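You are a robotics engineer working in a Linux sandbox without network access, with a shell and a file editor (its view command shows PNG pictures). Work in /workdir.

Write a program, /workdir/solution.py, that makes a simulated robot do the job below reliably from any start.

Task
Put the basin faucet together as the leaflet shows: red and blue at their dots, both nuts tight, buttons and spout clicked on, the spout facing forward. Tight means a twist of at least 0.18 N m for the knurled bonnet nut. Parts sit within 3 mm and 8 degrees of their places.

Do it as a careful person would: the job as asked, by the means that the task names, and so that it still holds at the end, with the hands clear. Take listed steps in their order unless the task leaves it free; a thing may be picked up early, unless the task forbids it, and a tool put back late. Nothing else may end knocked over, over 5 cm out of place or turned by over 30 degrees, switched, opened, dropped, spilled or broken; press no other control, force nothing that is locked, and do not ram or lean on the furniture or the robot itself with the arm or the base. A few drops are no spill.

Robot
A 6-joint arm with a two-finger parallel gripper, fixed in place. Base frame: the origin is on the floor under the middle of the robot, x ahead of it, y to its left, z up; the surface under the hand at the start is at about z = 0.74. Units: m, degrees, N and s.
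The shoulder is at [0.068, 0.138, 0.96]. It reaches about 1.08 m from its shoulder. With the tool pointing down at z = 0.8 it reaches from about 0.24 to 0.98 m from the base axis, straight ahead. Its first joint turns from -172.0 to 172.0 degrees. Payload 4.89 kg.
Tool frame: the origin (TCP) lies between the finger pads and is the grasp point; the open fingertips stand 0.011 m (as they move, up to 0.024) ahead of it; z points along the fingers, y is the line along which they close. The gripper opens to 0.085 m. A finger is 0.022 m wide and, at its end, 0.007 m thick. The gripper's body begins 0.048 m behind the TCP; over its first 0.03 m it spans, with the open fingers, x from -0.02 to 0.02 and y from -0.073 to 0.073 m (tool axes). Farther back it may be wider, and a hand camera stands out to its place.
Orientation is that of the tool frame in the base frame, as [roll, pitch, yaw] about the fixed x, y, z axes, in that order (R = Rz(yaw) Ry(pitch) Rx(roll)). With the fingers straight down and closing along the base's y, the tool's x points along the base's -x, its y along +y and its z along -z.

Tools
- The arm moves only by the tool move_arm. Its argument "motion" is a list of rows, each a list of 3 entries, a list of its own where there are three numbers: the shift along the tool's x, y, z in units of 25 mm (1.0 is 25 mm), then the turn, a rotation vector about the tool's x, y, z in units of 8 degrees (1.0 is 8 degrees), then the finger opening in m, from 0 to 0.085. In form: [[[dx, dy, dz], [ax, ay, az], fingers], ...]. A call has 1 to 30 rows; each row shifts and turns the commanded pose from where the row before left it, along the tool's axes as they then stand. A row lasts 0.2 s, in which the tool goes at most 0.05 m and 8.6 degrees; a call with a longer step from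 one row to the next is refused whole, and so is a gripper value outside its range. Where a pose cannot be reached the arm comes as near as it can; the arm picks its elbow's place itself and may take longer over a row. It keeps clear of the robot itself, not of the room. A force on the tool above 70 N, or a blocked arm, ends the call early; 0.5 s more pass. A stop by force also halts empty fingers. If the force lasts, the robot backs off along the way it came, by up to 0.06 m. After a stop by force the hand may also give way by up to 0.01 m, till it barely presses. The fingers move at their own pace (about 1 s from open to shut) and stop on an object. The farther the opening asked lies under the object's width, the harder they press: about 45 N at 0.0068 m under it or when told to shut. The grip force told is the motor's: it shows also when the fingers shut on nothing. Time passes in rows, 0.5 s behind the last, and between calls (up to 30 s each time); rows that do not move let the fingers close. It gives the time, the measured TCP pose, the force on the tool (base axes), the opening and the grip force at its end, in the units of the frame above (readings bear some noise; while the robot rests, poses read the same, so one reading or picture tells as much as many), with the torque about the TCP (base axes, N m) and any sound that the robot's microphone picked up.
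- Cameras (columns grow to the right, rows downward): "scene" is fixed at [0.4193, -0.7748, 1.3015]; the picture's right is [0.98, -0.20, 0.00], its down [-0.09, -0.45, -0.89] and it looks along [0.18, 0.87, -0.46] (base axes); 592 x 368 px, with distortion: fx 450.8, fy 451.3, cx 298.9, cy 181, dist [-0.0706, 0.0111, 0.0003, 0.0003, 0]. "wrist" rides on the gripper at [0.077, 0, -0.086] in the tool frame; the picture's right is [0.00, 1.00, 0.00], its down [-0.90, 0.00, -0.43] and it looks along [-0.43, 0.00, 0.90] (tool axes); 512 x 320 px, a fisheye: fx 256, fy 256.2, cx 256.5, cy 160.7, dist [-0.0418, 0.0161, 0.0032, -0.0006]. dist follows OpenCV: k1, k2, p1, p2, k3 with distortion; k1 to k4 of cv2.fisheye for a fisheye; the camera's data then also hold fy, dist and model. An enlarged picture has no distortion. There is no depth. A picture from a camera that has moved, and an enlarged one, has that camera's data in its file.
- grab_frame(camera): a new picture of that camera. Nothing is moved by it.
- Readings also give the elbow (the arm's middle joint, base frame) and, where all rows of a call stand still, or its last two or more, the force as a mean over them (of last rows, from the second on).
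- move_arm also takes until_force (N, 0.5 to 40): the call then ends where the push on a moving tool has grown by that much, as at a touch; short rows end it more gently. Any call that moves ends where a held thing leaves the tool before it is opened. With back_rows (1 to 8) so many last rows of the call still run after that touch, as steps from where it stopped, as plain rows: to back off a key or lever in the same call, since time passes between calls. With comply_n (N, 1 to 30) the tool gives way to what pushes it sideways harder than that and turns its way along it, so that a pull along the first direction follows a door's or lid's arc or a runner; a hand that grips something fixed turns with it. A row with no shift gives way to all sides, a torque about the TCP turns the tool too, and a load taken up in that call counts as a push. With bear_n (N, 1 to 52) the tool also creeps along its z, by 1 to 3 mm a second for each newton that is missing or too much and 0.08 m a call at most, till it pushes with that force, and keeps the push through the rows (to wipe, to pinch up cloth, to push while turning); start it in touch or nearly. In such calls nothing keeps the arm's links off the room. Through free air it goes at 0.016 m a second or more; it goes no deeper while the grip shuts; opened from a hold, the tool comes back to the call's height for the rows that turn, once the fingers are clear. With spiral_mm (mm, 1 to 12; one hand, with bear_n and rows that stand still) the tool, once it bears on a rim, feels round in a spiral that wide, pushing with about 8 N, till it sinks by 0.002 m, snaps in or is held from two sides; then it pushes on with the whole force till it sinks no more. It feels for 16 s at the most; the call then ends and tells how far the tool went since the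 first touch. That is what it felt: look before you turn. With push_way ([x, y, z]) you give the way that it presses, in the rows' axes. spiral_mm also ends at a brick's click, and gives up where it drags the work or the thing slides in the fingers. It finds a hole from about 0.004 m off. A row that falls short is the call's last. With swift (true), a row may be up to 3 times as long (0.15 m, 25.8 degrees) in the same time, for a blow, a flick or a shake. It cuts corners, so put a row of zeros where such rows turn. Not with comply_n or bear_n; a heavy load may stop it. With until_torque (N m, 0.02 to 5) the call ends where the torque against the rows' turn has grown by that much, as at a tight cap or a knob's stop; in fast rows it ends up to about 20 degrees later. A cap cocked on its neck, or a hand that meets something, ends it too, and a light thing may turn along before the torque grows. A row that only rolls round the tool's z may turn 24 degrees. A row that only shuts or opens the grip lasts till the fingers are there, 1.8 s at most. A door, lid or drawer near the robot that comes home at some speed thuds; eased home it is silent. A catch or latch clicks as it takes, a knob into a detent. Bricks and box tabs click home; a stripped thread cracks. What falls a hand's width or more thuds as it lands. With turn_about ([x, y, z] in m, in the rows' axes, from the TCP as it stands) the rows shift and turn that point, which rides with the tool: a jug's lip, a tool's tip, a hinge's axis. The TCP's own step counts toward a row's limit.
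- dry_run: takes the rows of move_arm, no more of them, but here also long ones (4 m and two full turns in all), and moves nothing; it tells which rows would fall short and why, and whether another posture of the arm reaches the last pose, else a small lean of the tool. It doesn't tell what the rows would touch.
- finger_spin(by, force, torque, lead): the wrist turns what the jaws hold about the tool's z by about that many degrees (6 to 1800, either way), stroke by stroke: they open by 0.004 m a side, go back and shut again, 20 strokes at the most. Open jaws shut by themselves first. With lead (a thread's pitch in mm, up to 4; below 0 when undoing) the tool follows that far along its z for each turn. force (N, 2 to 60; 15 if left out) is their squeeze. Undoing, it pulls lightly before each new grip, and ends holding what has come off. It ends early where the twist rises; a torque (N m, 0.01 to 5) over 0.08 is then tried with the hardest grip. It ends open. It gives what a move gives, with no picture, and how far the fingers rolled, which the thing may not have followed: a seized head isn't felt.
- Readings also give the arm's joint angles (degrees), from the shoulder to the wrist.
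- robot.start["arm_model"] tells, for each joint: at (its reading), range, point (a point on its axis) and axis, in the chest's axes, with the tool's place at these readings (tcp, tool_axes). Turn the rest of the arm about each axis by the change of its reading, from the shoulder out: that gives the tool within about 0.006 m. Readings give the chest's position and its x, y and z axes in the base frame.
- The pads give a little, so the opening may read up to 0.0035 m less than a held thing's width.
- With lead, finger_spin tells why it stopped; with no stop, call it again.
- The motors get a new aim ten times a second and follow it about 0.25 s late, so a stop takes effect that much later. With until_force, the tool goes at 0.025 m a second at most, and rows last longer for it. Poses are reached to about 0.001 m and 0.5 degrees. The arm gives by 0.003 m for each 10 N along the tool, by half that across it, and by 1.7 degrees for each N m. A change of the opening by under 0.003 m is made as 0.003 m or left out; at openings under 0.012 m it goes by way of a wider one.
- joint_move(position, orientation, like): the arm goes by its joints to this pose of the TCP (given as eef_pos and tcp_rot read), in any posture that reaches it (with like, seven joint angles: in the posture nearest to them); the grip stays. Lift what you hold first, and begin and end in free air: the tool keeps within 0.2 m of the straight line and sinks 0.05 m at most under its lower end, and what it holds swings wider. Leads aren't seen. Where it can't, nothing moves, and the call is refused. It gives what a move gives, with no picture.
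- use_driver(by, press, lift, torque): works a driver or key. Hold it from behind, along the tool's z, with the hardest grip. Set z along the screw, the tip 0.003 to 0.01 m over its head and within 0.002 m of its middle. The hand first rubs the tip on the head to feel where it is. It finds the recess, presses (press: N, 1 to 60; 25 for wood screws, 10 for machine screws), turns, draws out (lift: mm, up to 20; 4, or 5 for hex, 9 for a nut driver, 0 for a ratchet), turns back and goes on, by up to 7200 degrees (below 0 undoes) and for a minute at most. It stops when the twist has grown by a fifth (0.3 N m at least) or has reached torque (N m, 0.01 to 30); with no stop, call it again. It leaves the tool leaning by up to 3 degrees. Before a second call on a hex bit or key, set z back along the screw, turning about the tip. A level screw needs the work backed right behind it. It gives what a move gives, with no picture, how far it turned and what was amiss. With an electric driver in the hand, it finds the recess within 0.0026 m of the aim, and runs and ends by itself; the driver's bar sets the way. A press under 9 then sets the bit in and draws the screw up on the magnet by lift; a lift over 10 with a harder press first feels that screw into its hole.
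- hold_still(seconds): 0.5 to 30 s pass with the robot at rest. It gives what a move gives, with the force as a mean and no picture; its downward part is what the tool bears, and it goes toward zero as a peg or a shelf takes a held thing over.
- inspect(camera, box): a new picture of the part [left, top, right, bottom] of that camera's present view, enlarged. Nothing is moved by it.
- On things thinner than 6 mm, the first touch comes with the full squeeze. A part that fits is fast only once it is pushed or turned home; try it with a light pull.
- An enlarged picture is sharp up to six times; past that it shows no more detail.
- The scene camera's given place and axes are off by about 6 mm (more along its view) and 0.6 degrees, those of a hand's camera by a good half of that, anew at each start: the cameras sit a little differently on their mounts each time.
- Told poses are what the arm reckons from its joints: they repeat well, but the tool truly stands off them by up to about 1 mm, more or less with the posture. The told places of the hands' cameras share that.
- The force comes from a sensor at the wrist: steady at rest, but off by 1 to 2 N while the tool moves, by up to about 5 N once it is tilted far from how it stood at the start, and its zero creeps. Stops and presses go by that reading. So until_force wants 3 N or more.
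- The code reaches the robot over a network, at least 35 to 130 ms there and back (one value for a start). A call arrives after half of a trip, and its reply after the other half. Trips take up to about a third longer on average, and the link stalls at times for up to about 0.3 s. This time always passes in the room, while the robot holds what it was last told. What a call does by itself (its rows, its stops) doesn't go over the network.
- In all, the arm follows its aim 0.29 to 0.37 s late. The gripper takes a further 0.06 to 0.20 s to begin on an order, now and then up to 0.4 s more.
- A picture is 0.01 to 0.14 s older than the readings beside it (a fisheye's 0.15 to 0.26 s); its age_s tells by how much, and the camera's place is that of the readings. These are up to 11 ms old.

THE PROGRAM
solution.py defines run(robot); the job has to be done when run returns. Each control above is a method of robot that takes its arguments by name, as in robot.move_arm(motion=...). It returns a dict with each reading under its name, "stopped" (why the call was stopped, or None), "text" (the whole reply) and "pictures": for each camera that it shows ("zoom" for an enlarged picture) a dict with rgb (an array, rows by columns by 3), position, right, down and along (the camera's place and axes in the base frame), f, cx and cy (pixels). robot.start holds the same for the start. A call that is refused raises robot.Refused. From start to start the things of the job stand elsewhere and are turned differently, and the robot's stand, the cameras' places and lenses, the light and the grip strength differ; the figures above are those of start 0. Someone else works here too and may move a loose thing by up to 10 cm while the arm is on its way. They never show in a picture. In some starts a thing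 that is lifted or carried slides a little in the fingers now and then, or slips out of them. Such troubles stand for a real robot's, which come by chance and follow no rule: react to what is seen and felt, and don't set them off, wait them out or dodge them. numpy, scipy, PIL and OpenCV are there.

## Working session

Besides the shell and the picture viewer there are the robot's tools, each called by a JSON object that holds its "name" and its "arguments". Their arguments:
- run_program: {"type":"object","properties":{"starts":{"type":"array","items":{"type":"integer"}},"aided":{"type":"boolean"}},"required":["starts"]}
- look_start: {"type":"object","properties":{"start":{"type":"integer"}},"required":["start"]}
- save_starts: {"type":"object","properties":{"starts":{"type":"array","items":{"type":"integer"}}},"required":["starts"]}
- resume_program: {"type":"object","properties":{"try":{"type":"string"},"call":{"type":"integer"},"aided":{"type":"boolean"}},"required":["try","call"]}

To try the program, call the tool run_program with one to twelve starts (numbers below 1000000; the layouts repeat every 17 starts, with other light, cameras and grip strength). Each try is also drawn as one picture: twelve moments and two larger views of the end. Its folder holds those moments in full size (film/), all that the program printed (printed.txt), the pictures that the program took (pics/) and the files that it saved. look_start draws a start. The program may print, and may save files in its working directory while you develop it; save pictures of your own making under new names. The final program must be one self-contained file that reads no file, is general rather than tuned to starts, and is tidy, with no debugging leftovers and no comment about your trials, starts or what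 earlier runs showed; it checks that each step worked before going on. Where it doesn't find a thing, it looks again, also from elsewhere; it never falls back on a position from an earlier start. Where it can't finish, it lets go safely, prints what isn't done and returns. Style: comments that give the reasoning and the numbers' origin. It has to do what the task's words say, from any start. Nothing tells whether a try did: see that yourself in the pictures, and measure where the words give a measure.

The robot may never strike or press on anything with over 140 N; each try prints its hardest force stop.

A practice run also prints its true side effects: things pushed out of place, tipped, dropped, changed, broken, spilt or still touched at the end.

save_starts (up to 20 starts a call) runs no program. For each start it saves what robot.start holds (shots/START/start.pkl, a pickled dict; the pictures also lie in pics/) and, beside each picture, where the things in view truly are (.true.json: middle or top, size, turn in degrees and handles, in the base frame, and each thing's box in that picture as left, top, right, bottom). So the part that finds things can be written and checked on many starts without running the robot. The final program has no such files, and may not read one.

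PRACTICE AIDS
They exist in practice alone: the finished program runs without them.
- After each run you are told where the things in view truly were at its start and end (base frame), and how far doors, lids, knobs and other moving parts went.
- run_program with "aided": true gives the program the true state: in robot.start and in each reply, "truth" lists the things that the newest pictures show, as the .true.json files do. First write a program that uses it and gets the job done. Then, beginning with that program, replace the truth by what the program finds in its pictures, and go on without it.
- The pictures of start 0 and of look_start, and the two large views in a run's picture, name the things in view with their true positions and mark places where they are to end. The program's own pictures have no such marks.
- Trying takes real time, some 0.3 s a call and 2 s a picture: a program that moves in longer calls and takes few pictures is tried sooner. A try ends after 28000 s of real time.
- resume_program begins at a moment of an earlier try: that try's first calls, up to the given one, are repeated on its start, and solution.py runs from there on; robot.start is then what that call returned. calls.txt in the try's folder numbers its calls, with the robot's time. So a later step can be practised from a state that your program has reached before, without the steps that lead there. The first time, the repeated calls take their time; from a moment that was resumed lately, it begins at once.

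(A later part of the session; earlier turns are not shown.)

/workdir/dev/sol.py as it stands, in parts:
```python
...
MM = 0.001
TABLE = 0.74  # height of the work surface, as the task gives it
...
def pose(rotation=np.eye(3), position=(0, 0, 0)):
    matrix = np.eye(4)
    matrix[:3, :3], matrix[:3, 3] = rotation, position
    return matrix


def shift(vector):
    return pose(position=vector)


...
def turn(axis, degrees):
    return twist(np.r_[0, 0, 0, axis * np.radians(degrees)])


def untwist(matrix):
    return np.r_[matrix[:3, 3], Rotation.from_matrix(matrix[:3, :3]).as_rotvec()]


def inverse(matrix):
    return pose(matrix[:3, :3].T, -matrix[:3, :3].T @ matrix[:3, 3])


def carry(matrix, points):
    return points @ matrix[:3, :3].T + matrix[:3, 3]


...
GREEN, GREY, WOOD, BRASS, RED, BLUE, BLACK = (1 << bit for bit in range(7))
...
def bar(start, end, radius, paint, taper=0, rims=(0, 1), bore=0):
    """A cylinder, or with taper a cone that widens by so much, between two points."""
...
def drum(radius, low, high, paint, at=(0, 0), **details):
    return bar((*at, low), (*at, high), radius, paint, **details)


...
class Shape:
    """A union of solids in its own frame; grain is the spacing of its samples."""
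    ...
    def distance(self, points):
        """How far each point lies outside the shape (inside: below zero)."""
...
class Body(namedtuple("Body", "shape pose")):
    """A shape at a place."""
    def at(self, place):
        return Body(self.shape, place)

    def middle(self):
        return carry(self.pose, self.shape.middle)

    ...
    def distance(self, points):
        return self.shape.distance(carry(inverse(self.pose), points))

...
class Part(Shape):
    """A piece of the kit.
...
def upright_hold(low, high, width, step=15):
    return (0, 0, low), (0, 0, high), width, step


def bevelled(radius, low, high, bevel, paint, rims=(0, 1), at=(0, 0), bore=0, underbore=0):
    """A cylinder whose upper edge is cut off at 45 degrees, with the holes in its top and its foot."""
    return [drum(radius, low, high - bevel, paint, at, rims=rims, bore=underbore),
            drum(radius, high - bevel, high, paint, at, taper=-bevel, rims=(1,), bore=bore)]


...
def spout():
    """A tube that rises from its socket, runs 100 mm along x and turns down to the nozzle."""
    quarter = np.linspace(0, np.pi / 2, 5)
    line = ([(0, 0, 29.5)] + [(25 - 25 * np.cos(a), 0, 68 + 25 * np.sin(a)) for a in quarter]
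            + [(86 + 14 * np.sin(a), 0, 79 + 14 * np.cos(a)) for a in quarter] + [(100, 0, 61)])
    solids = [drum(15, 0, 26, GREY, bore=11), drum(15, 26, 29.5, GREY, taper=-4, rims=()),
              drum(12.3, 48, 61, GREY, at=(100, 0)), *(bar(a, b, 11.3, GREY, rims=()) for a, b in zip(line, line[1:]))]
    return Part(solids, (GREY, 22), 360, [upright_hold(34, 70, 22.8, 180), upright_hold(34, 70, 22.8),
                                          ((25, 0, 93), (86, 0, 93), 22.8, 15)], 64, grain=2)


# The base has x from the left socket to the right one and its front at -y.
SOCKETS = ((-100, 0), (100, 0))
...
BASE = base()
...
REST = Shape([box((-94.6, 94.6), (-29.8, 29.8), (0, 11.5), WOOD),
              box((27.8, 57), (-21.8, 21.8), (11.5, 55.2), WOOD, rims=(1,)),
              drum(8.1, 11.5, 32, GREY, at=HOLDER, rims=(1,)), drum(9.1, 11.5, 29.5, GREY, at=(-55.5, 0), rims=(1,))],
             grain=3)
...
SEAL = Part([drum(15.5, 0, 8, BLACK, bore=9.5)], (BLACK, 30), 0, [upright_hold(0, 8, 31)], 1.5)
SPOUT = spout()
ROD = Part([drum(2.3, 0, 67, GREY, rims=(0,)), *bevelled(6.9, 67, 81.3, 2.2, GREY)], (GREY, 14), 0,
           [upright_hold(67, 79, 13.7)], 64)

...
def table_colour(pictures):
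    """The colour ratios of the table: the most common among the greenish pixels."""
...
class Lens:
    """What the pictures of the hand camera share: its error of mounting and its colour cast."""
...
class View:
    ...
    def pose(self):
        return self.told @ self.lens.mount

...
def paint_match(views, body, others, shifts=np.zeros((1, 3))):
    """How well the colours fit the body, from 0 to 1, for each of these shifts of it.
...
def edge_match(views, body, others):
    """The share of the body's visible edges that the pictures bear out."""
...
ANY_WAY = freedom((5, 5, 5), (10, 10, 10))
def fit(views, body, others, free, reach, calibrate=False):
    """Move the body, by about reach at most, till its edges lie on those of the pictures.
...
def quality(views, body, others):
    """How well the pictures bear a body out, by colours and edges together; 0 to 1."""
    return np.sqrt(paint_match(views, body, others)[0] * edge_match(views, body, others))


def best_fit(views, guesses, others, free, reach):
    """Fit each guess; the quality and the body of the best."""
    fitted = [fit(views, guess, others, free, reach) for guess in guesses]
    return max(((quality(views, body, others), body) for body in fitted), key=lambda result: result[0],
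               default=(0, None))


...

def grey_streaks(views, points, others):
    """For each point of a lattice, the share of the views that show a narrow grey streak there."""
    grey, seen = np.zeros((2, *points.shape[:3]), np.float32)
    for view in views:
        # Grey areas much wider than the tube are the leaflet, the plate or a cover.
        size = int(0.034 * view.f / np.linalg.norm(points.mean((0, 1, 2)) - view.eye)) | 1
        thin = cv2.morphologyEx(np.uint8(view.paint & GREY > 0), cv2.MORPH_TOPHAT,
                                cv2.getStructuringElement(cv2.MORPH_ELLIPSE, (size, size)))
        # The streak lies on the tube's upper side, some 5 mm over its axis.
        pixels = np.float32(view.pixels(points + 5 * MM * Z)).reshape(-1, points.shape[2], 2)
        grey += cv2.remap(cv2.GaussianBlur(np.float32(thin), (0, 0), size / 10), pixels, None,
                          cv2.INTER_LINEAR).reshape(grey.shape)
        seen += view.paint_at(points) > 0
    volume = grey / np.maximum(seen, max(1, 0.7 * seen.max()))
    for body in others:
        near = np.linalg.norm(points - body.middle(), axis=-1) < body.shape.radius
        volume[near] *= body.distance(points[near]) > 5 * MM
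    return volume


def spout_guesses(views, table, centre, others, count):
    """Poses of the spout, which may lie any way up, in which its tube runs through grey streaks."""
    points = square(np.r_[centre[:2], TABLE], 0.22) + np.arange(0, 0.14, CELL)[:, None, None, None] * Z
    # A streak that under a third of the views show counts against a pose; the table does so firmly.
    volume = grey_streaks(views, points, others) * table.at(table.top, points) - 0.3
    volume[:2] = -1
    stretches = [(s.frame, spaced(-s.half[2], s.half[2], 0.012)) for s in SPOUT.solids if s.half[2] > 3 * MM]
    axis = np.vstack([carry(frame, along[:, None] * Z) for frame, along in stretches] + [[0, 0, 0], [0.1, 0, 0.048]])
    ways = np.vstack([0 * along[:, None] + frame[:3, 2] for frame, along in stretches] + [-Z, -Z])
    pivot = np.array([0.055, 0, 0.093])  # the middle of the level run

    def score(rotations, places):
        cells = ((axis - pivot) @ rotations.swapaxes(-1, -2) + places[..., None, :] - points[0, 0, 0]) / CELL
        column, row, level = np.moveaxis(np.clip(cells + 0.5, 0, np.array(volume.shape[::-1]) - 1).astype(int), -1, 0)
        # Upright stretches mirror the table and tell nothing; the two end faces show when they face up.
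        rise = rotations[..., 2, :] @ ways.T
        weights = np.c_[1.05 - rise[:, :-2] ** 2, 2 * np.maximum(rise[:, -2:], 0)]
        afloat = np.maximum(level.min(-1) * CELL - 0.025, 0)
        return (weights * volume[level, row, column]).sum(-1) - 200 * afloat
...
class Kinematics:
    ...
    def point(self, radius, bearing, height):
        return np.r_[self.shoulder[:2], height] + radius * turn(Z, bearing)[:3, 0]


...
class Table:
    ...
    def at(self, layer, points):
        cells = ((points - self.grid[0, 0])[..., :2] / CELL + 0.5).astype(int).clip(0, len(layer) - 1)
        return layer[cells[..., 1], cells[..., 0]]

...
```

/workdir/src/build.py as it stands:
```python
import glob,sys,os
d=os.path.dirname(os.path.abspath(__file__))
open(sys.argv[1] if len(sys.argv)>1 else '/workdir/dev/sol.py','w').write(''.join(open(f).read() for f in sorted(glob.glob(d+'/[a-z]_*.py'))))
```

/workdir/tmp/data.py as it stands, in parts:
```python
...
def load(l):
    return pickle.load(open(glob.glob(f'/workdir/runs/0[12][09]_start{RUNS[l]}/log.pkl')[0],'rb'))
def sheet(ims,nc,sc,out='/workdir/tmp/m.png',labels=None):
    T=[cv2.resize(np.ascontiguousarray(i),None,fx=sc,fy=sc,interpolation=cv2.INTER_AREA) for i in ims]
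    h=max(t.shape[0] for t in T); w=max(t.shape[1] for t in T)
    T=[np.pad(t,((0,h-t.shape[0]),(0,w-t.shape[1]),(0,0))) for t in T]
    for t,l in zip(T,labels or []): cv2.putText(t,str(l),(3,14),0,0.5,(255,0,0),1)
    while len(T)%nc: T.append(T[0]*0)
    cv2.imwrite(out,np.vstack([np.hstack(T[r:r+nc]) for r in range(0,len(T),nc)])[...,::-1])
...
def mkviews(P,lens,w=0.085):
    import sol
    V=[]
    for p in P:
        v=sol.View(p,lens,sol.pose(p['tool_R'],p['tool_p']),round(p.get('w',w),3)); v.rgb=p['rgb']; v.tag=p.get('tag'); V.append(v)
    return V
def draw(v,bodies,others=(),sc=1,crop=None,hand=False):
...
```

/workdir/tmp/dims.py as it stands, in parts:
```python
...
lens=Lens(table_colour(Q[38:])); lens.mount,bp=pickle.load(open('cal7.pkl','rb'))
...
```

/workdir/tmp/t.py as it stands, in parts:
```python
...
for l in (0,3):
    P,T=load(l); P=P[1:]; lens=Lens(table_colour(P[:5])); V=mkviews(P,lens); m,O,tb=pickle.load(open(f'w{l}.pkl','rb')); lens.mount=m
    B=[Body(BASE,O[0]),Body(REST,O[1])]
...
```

View /workdir/tmp/m.png

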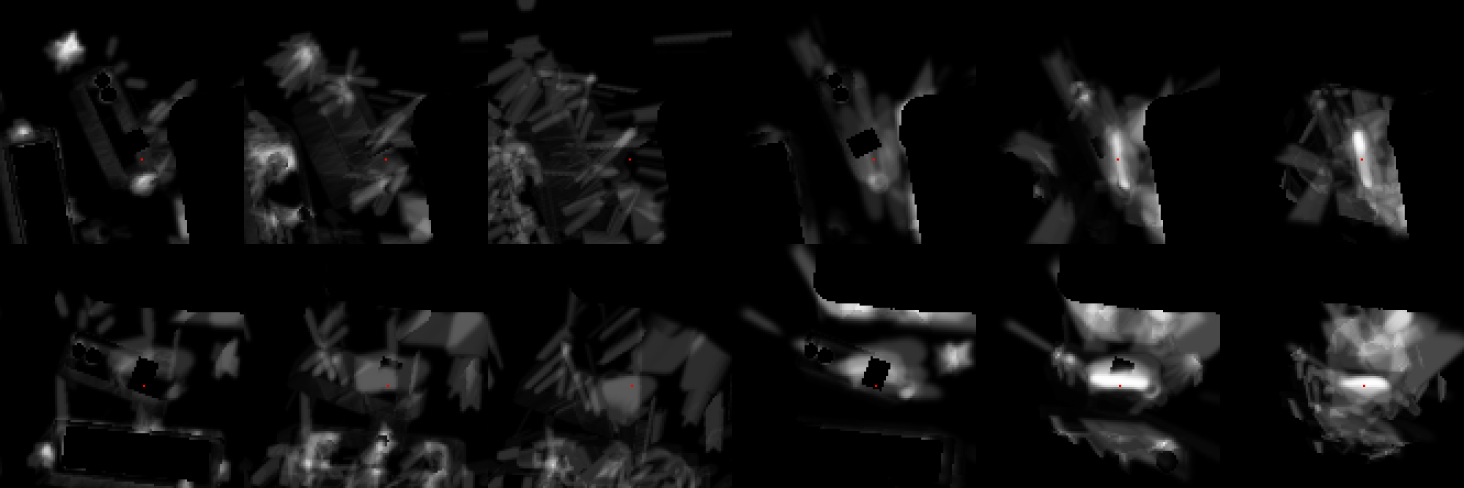

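```bash
cd /workdir; python3 - <<'E'
p='/workdir/src/d_search.py'; s=open(p).read()
a=s.index('def grey_streaks'); b=s.index('def spout_guesses')
s=s[:a]+'''def grey_streaks(views, points, others):
    """For each point of a lattice, the share of the views that show a narrow grey streak there."""
    grey, seen = np.zeros((2, *points.shape[:3]), np.float32)
    for view in views:
        # Grey areas much wider than the tube are the leaflet, the plate or a cover; they tell nothing.
        size = int(0.034 * view.f / np.linalg.norm(points.mean((0, 1, 2)) - view.eye)) | 1
        dull = np.float32((view.paint & GREY > 0) | (view.paint == 0))
        kernel = cv2.getStructuringElement(cv2.MORPH_ELLIPSE, (size + 8, size + 8))
        telling = (cv2.dilate(np.uint8(cv2.blur(dull, (size, size)) > 0.85), kernel) == 0) & (view.paint > 0)
        # The streak lies on the tube's upper side, some 5 mm over its axis.
        pixels = np.float32(view.pixels(points + 5 * MM * Z)).reshape(-1, points.shape[2], 2)
        for total, layer in ((grey, dull * telling), (seen, np.float32(telling))):
            layer = cv2.GaussianBlur(layer, (0, 0), size / 10)
            total += cv2.remap(layer, pixels, None, cv2.INTER_LINEAR).reshape(total.shape)
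    volume = grey / np.maximum(seen, 3)
    for body in others:
        near = np.linalg.norm(points - body.middle(), axis=-1) < body.shape.radius
        volume[near] *= body.distance(points[near]) > 5 * MM
    return volume


'''+s[b:]
open(p,'w').write(s)
E
python3 src/build.py; cd tmp; python3 t.py >/dev/null; cp m.png m1.png; cat > t3.py <<'E'
from data import *
from sol import *
ims=[]
for l in (0,3):
    P,T=load(l); P=P[1:]; lens=Lens(table_colour(P[:5])); V=mkviews(P,lens); m,O,tb=pickle.load(open(f'w{l}.pkl','rb')); lens.mount=m
    B=[Body(BASE,O[0]),Body(REST,O[1])]; C=V[10:]
    t=np.array([t for t in T if 'faucet' in t['name']][0]['centre'])
    G=spout_guesses(C,tb,B[1].middle(),B,12); F=[fit(C,g,B,ANY_WAY,6*MM) for g in G]; Q=[quality(C,f,B) for f in F]
    for g,f,q in zip(G,F,Q): print(l,round(q,2),round(paint_match(C,f,B)[0],2),round(edge_match(C,f,B),2),(f.middle()-t)*1e3,f.pose[:3,2],f.pose[:3,0])
    f=F[np.argmax(Q)]
    ims+=[draw(v,[f],B,crop=f) for v in C[:5]]
sheet(ims,5,0.75)
a=cv2.imread('m1.png'); b=cv2.imread('m.png'); cv2.imwrite('m.png',np.vstack([cv2.resize(a,(b.shape[1],400)),b]))
E
python3 t3.py
```

```text
0 0.42 0.79 0.23 [16.72 -5.27 -7.93] [ 0.09 -0.98  0.15] [ 0.38 -0.11 -0.92]
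0 0.41 0.8 0.21 [20.41  1.33 -7.74] [ 0.17 -0.99 -0.02] [ 0.44  0.09 -0.89]
0 0.45 0.77 0.26 [15.56  5.49 -1.44] [-0.37 -0.26  0.89] [ 0.19 -0.96 -0.2 ]
0 0.44 0.79 0.24 [11.74  6.88 -3.73] [-0.34  0.02  0.94] [-0.14  0.99 -0.07]
0 0.46 0.81 0.26 [ 9.19  9.39 -2.01] [-0.23 -0.28  0.93] [ 0.25 -0.94 -0.23]
0 0.41 0.79 0.22 [15.53 18.87 -5.5 ] [-0.29  0.92  0.28] [ 0.34  0.37 -0.86]
0 0.42 0.75 0.24 [14.66 -2.75 -5.66] [ 0.11 -0.93  0.35] [ 0.38 -0.28 -0.88]
0 0.41 0.74 0.23 [ 9.14  0.18 -0.92] [-0.07 -0.68  0.73] [ 0.3  -0.71 -0.63]
0 0.45 0.79 0.26 [10.24  4.86 -5.54] [-0.19 -0.36  0.91] [ 0.26 -0.92 -0.31]
0 0.47 0.81 0.27 [ 5.65  6.62 -5.51] [-0.2   0.11  0.97] [-0.16  0.98 -0.14]
0 0.43 0.76 0.25 [ 8.31 -7.37 -4.82] [ 0.11 -0.91  0.39] [ 0.24 -0.36 -0.9 ]
0 0.42 0.77 0.23 [ -1.63 -12.48  -5.85] [ 0.28 -0.91  0.3 ] [-0.02 -0.31 -0.95]
3 0.42 0.85 0.2 [-0.98 22.    0.87] [-0.46 -0.39  0.8 ] [-0.89  0.27 -0.38]
3 0.44 0.84 0.23 [-3.01 26.22 -1.96] [-0.41 -0.47  0.78] [-0.91  0.19 -0.36]
3 0.42 0.83 0.21 [ 3.06 23.16  0.85] [ 0.34 -0.48  0.81] [ 0.94  0.1  -0.33]
3 0.42 0.81 0.22 [-6.16 24.55 -0.01] [-0.6  -0.39  0.7 ] [-0.8   0.31 -0.52]
3 0.43 0.83 0.22 [-2.55 23.29 -1.57] [ 0.08 -0.51  0.86] [ 0.99 -0.07 -0.13]
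3 0.47 0.88 0.25 [-1.39 24.17  0.67] [-0.21 -0.46  0.87] [-0.98  0.11 -0.18]
3 0.39 0.8 0.19 [ 4.29 17.1   2.67] [ 0.47 -0.41  0.78] [ 0.88  0.11 -0.47]
3 0.44 0.86 0.22 [ 7.03 28.72  1.38] [ 0.9  -0.26  0.33] [ 0.42  0.51 -0.75]
3 0.47 0.83 0.26 [-7.86 18.4  -1.84] [ 0.24 -0.34  0.91] [ 0.97  0.04 -0.24]
3 0.41 0.89 0.18 [ 3.14 28.79  1.86] [-0.07 -0.63  0.77] [-1.   -0.01 -0.09]
3 0.38 0.84 0.17 [ 7.66 35.96 -2.91] [ 0.94 -0.2   0.29] [ 0.35  0.68 -0.65]
3 0.41 0.74 0.22 [ 6.38 24.66 -1.5 ] [ 0.55 -0.42  0.72] [ 0.83  0.26 -0.49]
```

View /workdir/tmp/m.png

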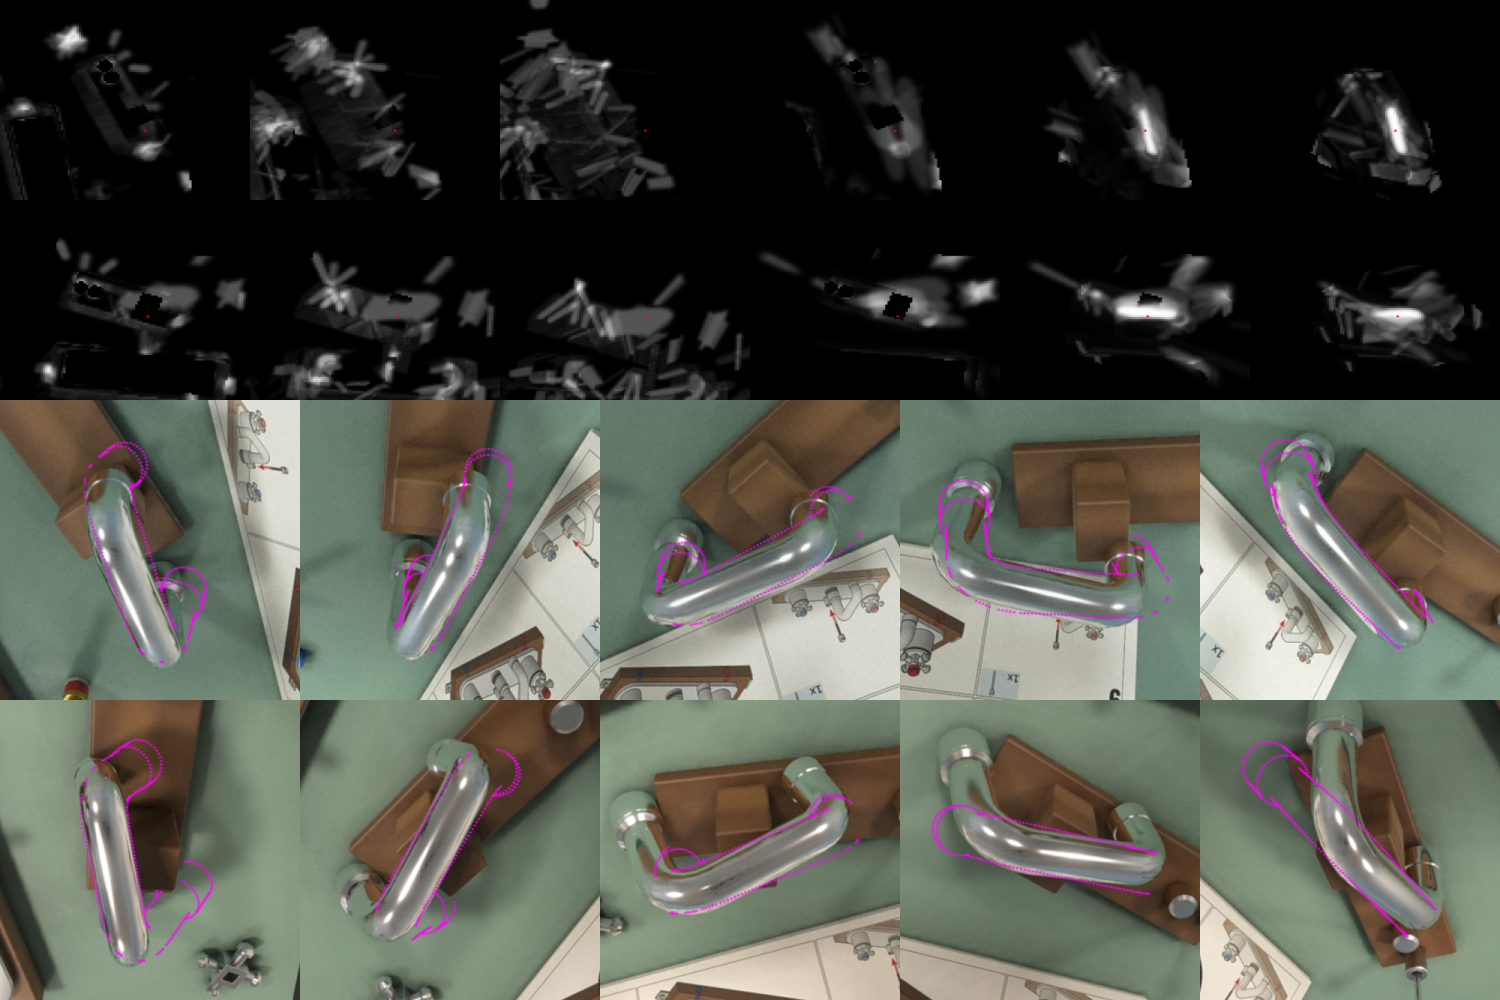

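```bash
cd /workdir/tmp; cat dims.py; cat > t.py <<'E'
from data import *
from sol import *
ims=[]
for l in (9,15):
    P,T=load(l); P=P[1:]; lens=Lens(table_colour(P[:5])); V=mkviews(P,lens); m,O,tb=pickle.load(open(f'w{l}.pkl','rb')); lens.mount=m
    B=[Body(BASE,O[0]),Body(REST,O[1])]; C=V[10:]; f=Body(SPOUT,O[2])
    t=np.array([t for t in T if 'faucet' in t['name']][0]['centre']); print(carry(inverse(f.pose),t)*1e3)
    ims+=[cv2.resize(draw(v,[f],B,sc=2)[100:900,100:900],(500,500),interpolation=cv2.INTER_AREA) for v in C[:6:2]]
sheet(ims,3,1)
for l in (2,9,10,12,13,14,15,16):
    P,T=load(l); m,O,tb=pickle.load(open(f'w{l}.pkl','rb')); t=np.array([t for t in T if 'faucet' in t['name']][0]['centre']); print(l,carry(inverse(O[2]),t)*1e3,O[2][2,:3])
E
python3 t.py
```

```text
from data import *
from sol import *
import sol,sys
Q=pickle.load(open('/workdir/runs/009_start7/log.pkl','rb')); Q8=pickle.load(open('/workdir/runs/008_start7/log.pkl','rb'))
lens=Lens(table_colour(Q[38:])); lens.mount,bp=pickle.load(open('cal7.pkl','rb'))
W=mkviews(Q[33:],lens,0.0); del W[32]
def tune(make,p,w,P,free=ON_TABLE,others=[],cal=False,rounds=3):
    p0=dict(p); b=fit(w,Body(make(**p),P),others,free,3*MM)
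    for st in (0.5,0.3,0.15,0.1)[:rounds+1]:
        for k in p:
            sc=lambda d: -1 if abs(p[k]+d-p0[k])>max(0.61,min(2.5,0.06*abs(p0[k]))) else edge_match(w,Body(make(**{**p,k:p[k]+d}),b.pose),others)
            ds=np.array([-2,-1,0,1,2])*st; p[k]=round(p[k]+ds[np.argmax([sc(d) for d in ds])],2)
        b=fit(w,Body(make(**p),b.pose),others,free,1*MM,cal)
    print(make.__name__,{k:float(v) for k,v in p.items()},round(edge_match(w,b,others),3),untwist(b.pose)*[1e3,1e3,1e3,57.3,57.3,57.3],flush=True); return b
at=lambda x,y,a:shift([x,y,TABLE])@turn(Z,a)
tag=lambda t:[v for v in W if v.tag==t]
def cart(r,z1,z2,z3,c,r2,z4,c2,h,z5,r3,z6):
    return Shape([drum(r,0,z1,0,rims=(0,)),drum(r,z1,z2,BLUE),drum(r,z2,z3-c,BRASS,rims=(1,)),drum(r,z3-c,z3,BRASS,taper=-c,rims=(1,)),drum(r2,z3,z4-c2,BRASS),drum(r2,z4-c2,z4,BRASS,taper=-c2,rims=(1,)),box((-h,h),(-h,h),(z4,z5),BRASS),drum(r3,z5,z6-1.5,BRASS),drum(r3,z6-1.5,z6,BRASS,taper=-1.5,rims=(1,))],grain=1)
def hand(h,z,i,ra,a,b,c,d,rk,r0,r1):
    S=[box((-h,h),(-h,h),(0,z),GREY),box((-i,i),(-i,i),(z-1,z),0,rims=(1,))]
    for w in (X,Y,-X,-Y):
        P=lambda s:s*w+8*Z
        S+=[bar(P(10),P(a),ra,GREY,rims=()),bar(P(a),P(b),r0,GREY,taper=rk-r0,rims=()),bar(P(b),P(c),rk,GREY),bar(P(c),P(d),rk,GREY,taper=r1-rk,rims=(1,))]
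    return Shape(S,grain=1)
def butt(r,z,c,d): return Shape([drum(r,0,z-c,RED),drum(r,z-c,z,RED,taper=-d,rims=(1,))],grain=1)
def cover(r,z,c,d,b): return Shape([drum(r,0,z-c,GREY),drum(r,z-c,z,GREY,taper=-d,rims=(1,),bore=b)])
def nut(r,z,b): return Shape([drum(r,0,z,BRASS,bore=b)])
def rest(l,w,t,x0,x1,y,z,hx,hr,hz,px,pr,pz): return Shape([box((-l,l),(-w,w),(0,t),WOOD),box((x0,x1),(-y,y),(t,z),WOOD,rims=(1,)),drum(hr,t,hz,GREY,at=(hx,0),rims=(1,)),drum(pr,t,pz,GREY,at=(px,0),rims=(1,))],grain=3)
def rod(r,a,b,c,d,k,r0,r1): return Shape([drum(r,0,a,GREY,rims=()),drum(r0,a,b,GREY,taper=k-r0,rims=()),drum(k,b,c,GREY),drum(k,c,d,GREY,taper=r1-k,rims=(1,))],grain=1)
if __name__=='__main__':
  B=[(tune(cart,dict(r=10,z1=4,z2=16,z3=21,c=1.2,r2=7,z4=37,c2=1,h=4.4,z5=53,r3=3,z6=60.5),tag('cart'),at(.413,.584,-140)),'cart'),
  (tune(hand,dict(h=10.2,z=16,i=5.2,ra=4.2,a=19.5,b=22.5,c=25,d=28.4,rk=6,r0=3.5,r1=3),tag('handle'),at(.395,.731,-45)),'handle'),
  (tune(butt,dict(r=9,z=11.3,c=2,d=2),tag('button'),at(.463,.532,0)),'button'),
  (tune(cover,dict(r=21.8,z=40.5,c=2,d=1.8,b=7.7),tag('cover'),at(.167,.562,0)),'cover'),
  (tune(nut,dict(r=18,z=15.5,b=7.7),tag('nut'),at(.385,.523,0)),'nut')]
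  r=tune(rest,dict(l=95,w=30,t=12,x0=27,x1=57,y=22,z=56,hx=-84,hr=8,hz=32.5,px=-56,pr=9,pz=30.5),tag('rest'),at(.586,.596,-17))
  B+=[(r,'rest'),(tune(rod,dict(r=2.3,a=67,b=69,c=80,d=82,k=6.8,r0=5,r1=5),tag('rod'),shift([.506,.62,.752]),freedom((3,3,0),(3,3,0)),[r]),'rod')]
  sheet([draw(v,[b],sc=2,crop=b) for b,t in B if t in('handle','rest','rod') for v in tag(t)[:4]],4,1.1)
[48.2   2.6  55.07]
[48.96  3.87 53.15]
2 [51.25  5.88 54.55] [0.04 1.   0.03]
9 [48.2   2.6  55.07] [ 0.11  0.99 -0.06]
10 [48.88 -1.09 57.05] [-0.01 -1.   -0.05]
12 [50.05 -1.15 52.56] [ 0.45 -0.1  -0.89]
13 [48.25 -0.94 56.65] [-0.46  0.61  0.65]
14 [50.91 -0.71 56.23] [ 0.08  0.99 -0.13]
15 [48.96  3.87 53.15] [-0.01  0.98 -0.2 ]
16 [49.25  2.75 54.84] [ 0.19  0.92 -0.33]
```

View /workdir/tmp/m.png

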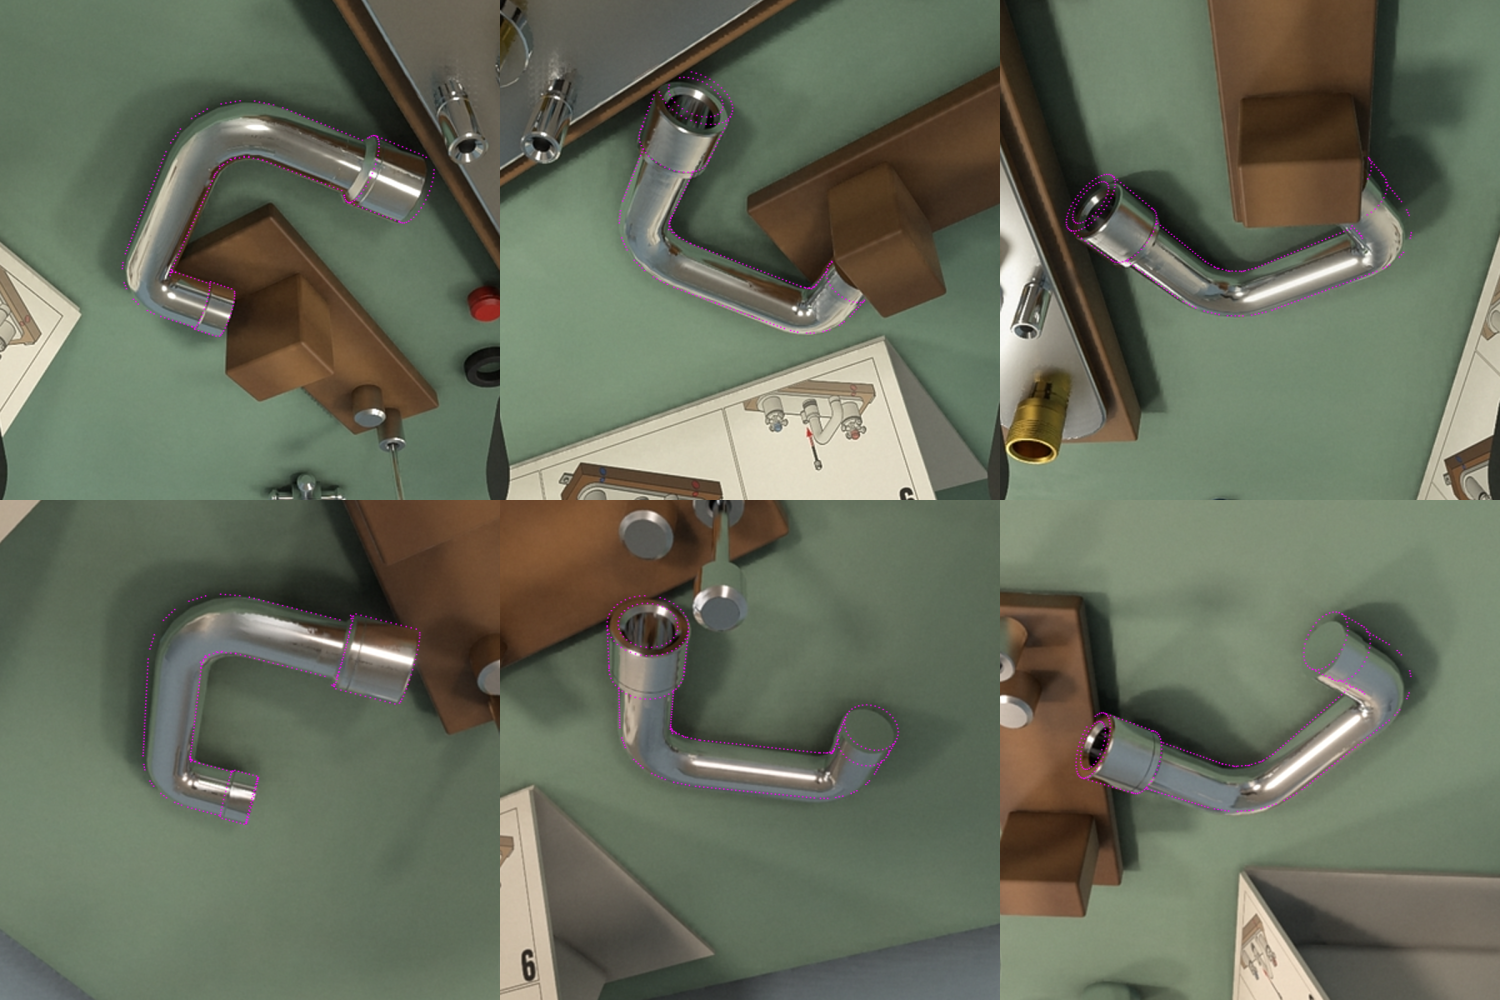

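```bash
cd /workdir/tmp; cat > t.py <<'E'
from data import *
from sol import *
def mk(z0,c0,zs,cs,rs,bore,H,L,R1,R2,r,rn,n0,n1):
    q=np.linspace(0,np.pi/2,5)
    line=[(0,0,zs+cs)]+[(R1-R1*np.cos(a),0,H-R1+R1*np.sin(a)) for a in q]+[(L-R2+R2*np.sin(a),0,H-R2+R2*np.cos(a)) for a in q]+[(L,0,n1)]
    return Shape([drum(rs-c0,z0,z0+c0,GREY,taper=c0,rims=(0,),bore=bore),drum(rs,z0+c0,zs,GREY),drum(rs,zs,zs+cs,GREY,taper=-cs,rims=(1,)),drum(rn,n0,n1,GREY,at=(L,0)),*(bar(a,b,r,GREY,rims=()) for a,b in zip(line,line[1:]))],grain=2)
p=dict(z0=2.5,c0=1.5,zs=26,cs=1.5,rs=15,bore=10.5,H=93,L=100,R1=25,R2=14,r=11,rn=12,n0=48,n1=61)
D=[]
for l in (9,10,14,15,16,13,12):
    P,T=load(l); P=P[1:]; lens=Lens(table_colour(P[:5])); V=mkviews(P[10:16],lens); m,O,tb=pickle.load(open(f'w{l}.pkl','rb')); lens.mount=m
    D.append([V,[Body(BASE,O[0]),Body(REST,O[1])],O[2],np.array([t for t in T if 'faucet' in t['name']][0]['centre'])])
def refit(r):
    s=mk(**p)
    for d in D: d[2]=fit(d[0],Body(s,d[2]),d[1],ANY_WAY,r,True).pose
def sc(p):
    s=mk(**p); return np.mean([edge_match(d[0],Body(s,d[2]),d[1]) for d in D])
for st in (1,0.7,0.5,0.3,0.2):
    refit(4*MM if st>0.6 else 2*MM)
    for k in p:
        s=st*(3 if k in('R1','R2') else 0.5 if k in('r','rs','rn','c0','cs','bore') else 1); ds=np.array([-2,-1,0,1,2])*s
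        p[k]=round(float(p[k]+ds[np.argmax([sc({**p,k:p[k]+d}) if p[k]+d>0.3 or k=='z0' else 0 for d in ds])]),2)
    print(p,round(sc(p),3),flush=True)
for d in D: print(carry(inverse(d[2]),d[3])*1e3,untwist(d[0][0].lens.mount)*1e3)
s=mk(**p); sheet([cv2.resize(draw(v,[Body(s,d[2])],d[1],sc=2)[100:900,100:900],(500,500),interpolation=cv2.INTER_AREA) for d in (D[0],D[3]) for v in d[0][:6:2]],3,1)
E
time python3 t.py
```

```text
{'z0': 2.5, 'c0': 1.5, 'zs': 28.0, 'cs': 2.5, 'rs': 15.0, 'bore': 11.0, 'H': 93.0, 'L': 100.0, 'R1': 25.0, 'R2': 14.0, 'r': 11.5, 'rn': 12.0, 'n0': 48.0, 'n1': 61.0} 0.534
{'z0': 2.5, 'c0': 0.8, 'zs': 28.0, 'cs': 3.2, 'rs': 15.0, 'bore': 11.35, 'H': 93.0, 'L': 100.0, 'R1': 25.0, 'R2': 16.1, 'r': 11.5, 'rn': 12.35, 'n0': 48.0, 'n1': 60.3} 0.593
{'z0': 3.0, 'c0': 0.3, 'zs': 27.5, 'cs': 3.45, 'rs': 15.25, 'bore': 11.6, 'H': 93.0, 'L': 100.0, 'R1': 26.5, 'R2': 16.1, 'r': 11.5, 'rn': 12.35, 'n0': 48.0, 'n1': 60.3} 0.62
{'z0': 3.0, 'c0': 0.45, 'zs': 27.5, 'cs': 3.3, 'rs': 15.25, 'bore': 11.6, 'H': 93.0, 'L': 100.0, 'R1': 26.5, 'R2': 16.1, 'r': 11.5, 'rn': 12.35, 'n0': 48.3, 'n1': 60.0} 0.631
{'z0': 3.0, 'c0': 0.45, 'zs': 27.5, 'cs': 3.3, 'rs': 15.25, 'bore': 11.6, 'H': 93.0, 'L': 100.0, 'R1': 26.5, 'R2': 16.1, 'r': 11.5, 'rn': 12.35, 'n0': 48.3, 'n1': 60.2} 0.634
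[49.64  0.54 55.27] [ 0.57 -2.89 -7.55  2.6   4.47 -5.85]
[49.42 -0.75 56.24] [ -0.48   2.18  -0.77   3.37 -11.    13.73]
[50.43  0.81 55.63] [ 0.64 -2.4   0.94 -8.2   3.41 -3.93]
[51.    0.89 55.55] [  0.04   0.92  -1.2    4.01   0.46 -10.09]
[50.53  0.32 55.53] [-0.42 -2.83 -6.01  0.92  6.33  1.76]
[49.77  0.96 55.86] [ -2.44   1.81 -11.86   2.26  -1.35   6.24]
[49.13 -0.61 55.94] [ -1.82   1.48 -15.87  -7.23   2.54  -5.56]
real	1m27.012s
user	1m24.887s
sys	0m0.464s
```

View /workdir/tmp/m.png

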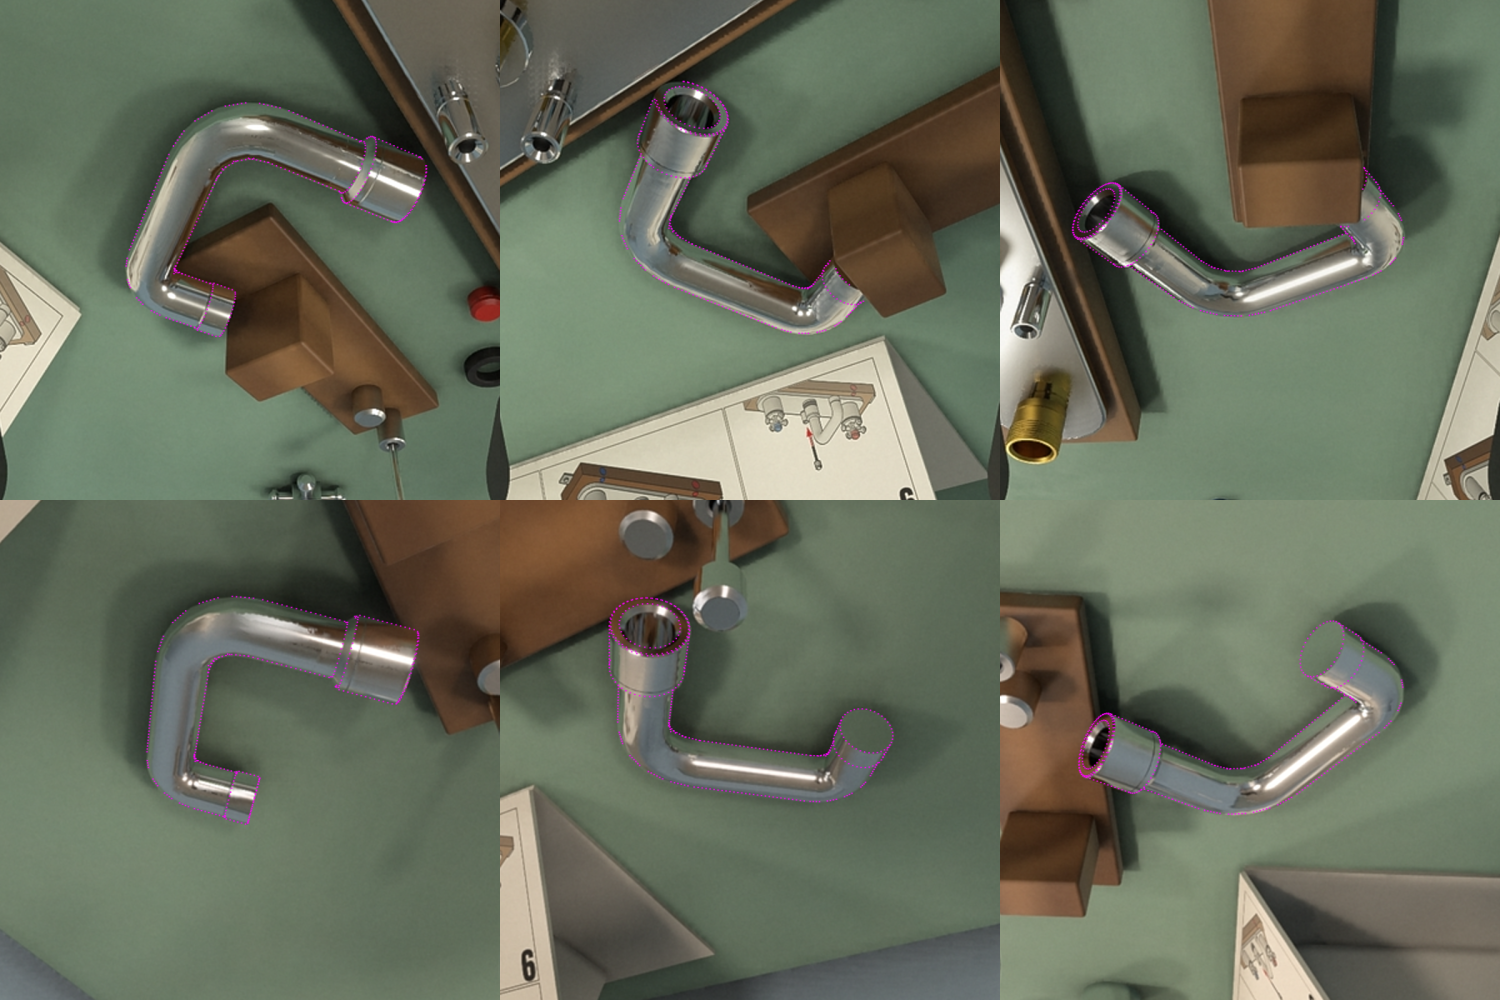

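```bash
cd /workdir; python3 - <<'E'
p='/workdir/src/b_things.py'; s=open(p).read()
a=s.index('    line = ([(0, 0, 29.5)]'); b=s.index('# The base has x from')
s=s[:a]+'''    line = ([(0, 0, 27.8)] + [(26.5 - 26.5 * np.cos(a), 0, 63.5 + 26.5 * np.sin(a)) for a in quarter]
            + [(84 + 16 * np.sin(a), 0, 74 + 16 * np.cos(a)) for a in quarter] + [(100, 0, 57.1)])
    solids = [*bevelled(15.2, 0, 27.8, 3.3, GREY, underbore=11.6), drum(12.3, 45.3, 57.1, GREY, at=(100, 0)),
              *(bar(a, b, 11.5, GREY, rims=()) for a, b in zip(line, line[1:]))]
    holds = [upright_hold(32, 68, 23, 180), upright_hold(32, 68, 23), ((24, 0, 90), (86, 0, 90), 23, 15)]
    return Part(solids, (GREY, 23), 360, holds, 60, grain=2)


'''+s[b:]
s=s.replace('''SPOUT = spout()
''','''SPOUT = spout()
SPAN = np.array([0.05, 0, 0.09])  # the middle of the spout's level run
''')
open(p,'w').write(s)
p='/workdir/src/d_search.py'; s=open(p).read()
s=s.replace('''    pivot = np.array([0.055, 0, 0.093])  # the middle of the level run
''','').replace('pivot','SPAN').replace("[0.1, 0, 0.048]","[0.1, 0, 0.045]")
s+='''

def find_spout(views, table, centre, others):
    """The quality and the body of the best fit of the spout near a point."""
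    found = best_fit(views, spout_guesses(views, table, centre, others, 10), others, ANY_WAY, 6 * MM)
    if found[1] is None or found[0] > SURE:
        return found
    # Of a standing spout only the level run shows as a streak, so try every way to hang the rest from that.
    guesses = []
    for flip, swing in itertools.product((0, 180), range(0, 360, 10)):
        guess = found[1].at(found[1].pose @ shift(SPAN) @ turn(Z, flip) @ turn(X, swing) @ shift(-SPAN))
        skin = guess.skin()[::7]
        if abs(skin[:, 2].min() - TABLE) < 0.02 and min(body.distance(skin).min() for body in others) > -0.01:
            guesses.append(fit(views, guess, others, ANY_WAY, 12 * MM))
    return best_fit(views, [found[1], *guesses], others, ANY_WAY, 4 * MM)
'''
s=s.replace('''def best_fit(''','''# A thing that is where the model has it scores 0.55 to 0.85; look-alikes stay under 0.5.
LIKELY, SURE = 0.45, 0.62


def best_fit(''')
open(p,'w').write(s)
E
python3 src/build.py; cd tmp; cat > t3.py <<'E'
from data import *
from sol import *
import time
for l in map(int,sys.argv[1:]):
    P,T=load(l); P=P[1:]; lens=Lens(table_colour(P[:5])); V=mkviews(P,lens); m,O,tb=pickle.load(open(f'w{l}.pkl','rb')); lens.mount=m
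    B=[Body(BASE,O[0]),Body(REST,O[1])]; C=V[10:]; t0=time.time()
    t=np.array([t for t in T if 'faucet' in t['name']][0]['centre'])
    q,f=find_spout(C,tb,B[1].middle(),B)
    print(l,round(q,2),round(paint_match(C,f,B)[0],2),round(edge_match(C,f,B),2),carry(inverse(f.pose),t)*1e3,f.pose[2,:3],round((f.skin()[:,2].min()-TABLE)*1e3,1),round(B[1].distance(f.skin()).min()*1e3,1),carry(inverse(B[1].pose),f.middle())*1e3,round(time.time()-t0),flush=True)
E
export OMP_NUM_THREADS=1 OPENBLAS_NUM_THREADS=1; (python3 t3.py 0 1 2 3 9 10 >o1.txt 2>&1 &  python3 t3.py 11 12 13 14 15 16 >o2.txt 2>&1; wait); cat o1.txt o2.txt
```

```text
0 0.6 0.88 0.41 [51.31 -0.22 53.4 ] [ 0.14 -0.01  0.99] -3.4 1.0 [78.34  4.51 55.98] 13
1 0.56 0.93 0.34 [47.29  2.65 54.91] [-0.16  0.98  0.13] -6.7 -1.5 [-46.84  70.1   14.67] 20
2 0.6 0.97 0.37 [51.57  4.59 53.78] [0.04 0.99 0.15] -9.7 -4.0 [36.19 -4.38 14.89] 31
3 0.71 0.96 0.53 [49.13  0.48 52.62] [-0.31  0.11  0.94] -0.3 0.4 [ 52.5  -16.44  37.37] 12
9 0.71 0.99 0.5 [48.35  1.86 51.59] [ 0.1   0.99 -0.09] -1.1 -1.7 [ 94.98 -21.21  17.25] 5
10 0.71 0.99 0.51 [49.44 -0.63 53.49] [ 0.01 -1.   -0.05] -1.9 -0.2 [ -7.87 -75.92  12.5 ] 5
11 0.53 0.9 0.31 [50.32  3.39 55.11] [ 0.05  0.99 -0.15] -8.3 4.9 [-107.32   94.02   10.2 ] 20
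12 0.61 0.94 0.39 [50.91 -1.48 50.6 ] [ 0.46 -0.11 -0.88] -4.4 -2.1 [-42.91 -53.76  54.61] 21
13 0.66 0.98 0.44 [47.73  2.13 53.1 ] [-0.48  0.54  0.69] -4.5 -0.9 [12.17 24.35 32.83] 16
14 0.69 0.96 0.5 [50.23  0.23 53.56] [ 0.08  0.99 -0.07] -0.3 1.2 [69.32 -9.68 16.84] 5
15 0.67 1.0 0.45 [49.73  3.07 51.52] [-0.01  0.98 -0.19] -4.1 -1.1 [-43.62 100.98  15.14] 5
16 0.65 0.97 0.44 [49.39  2.55 52.34] [ 0.19  0.94 -0.3 ] -2.6 -1.3 [ 54.17 -22.11  25.93] 5
```

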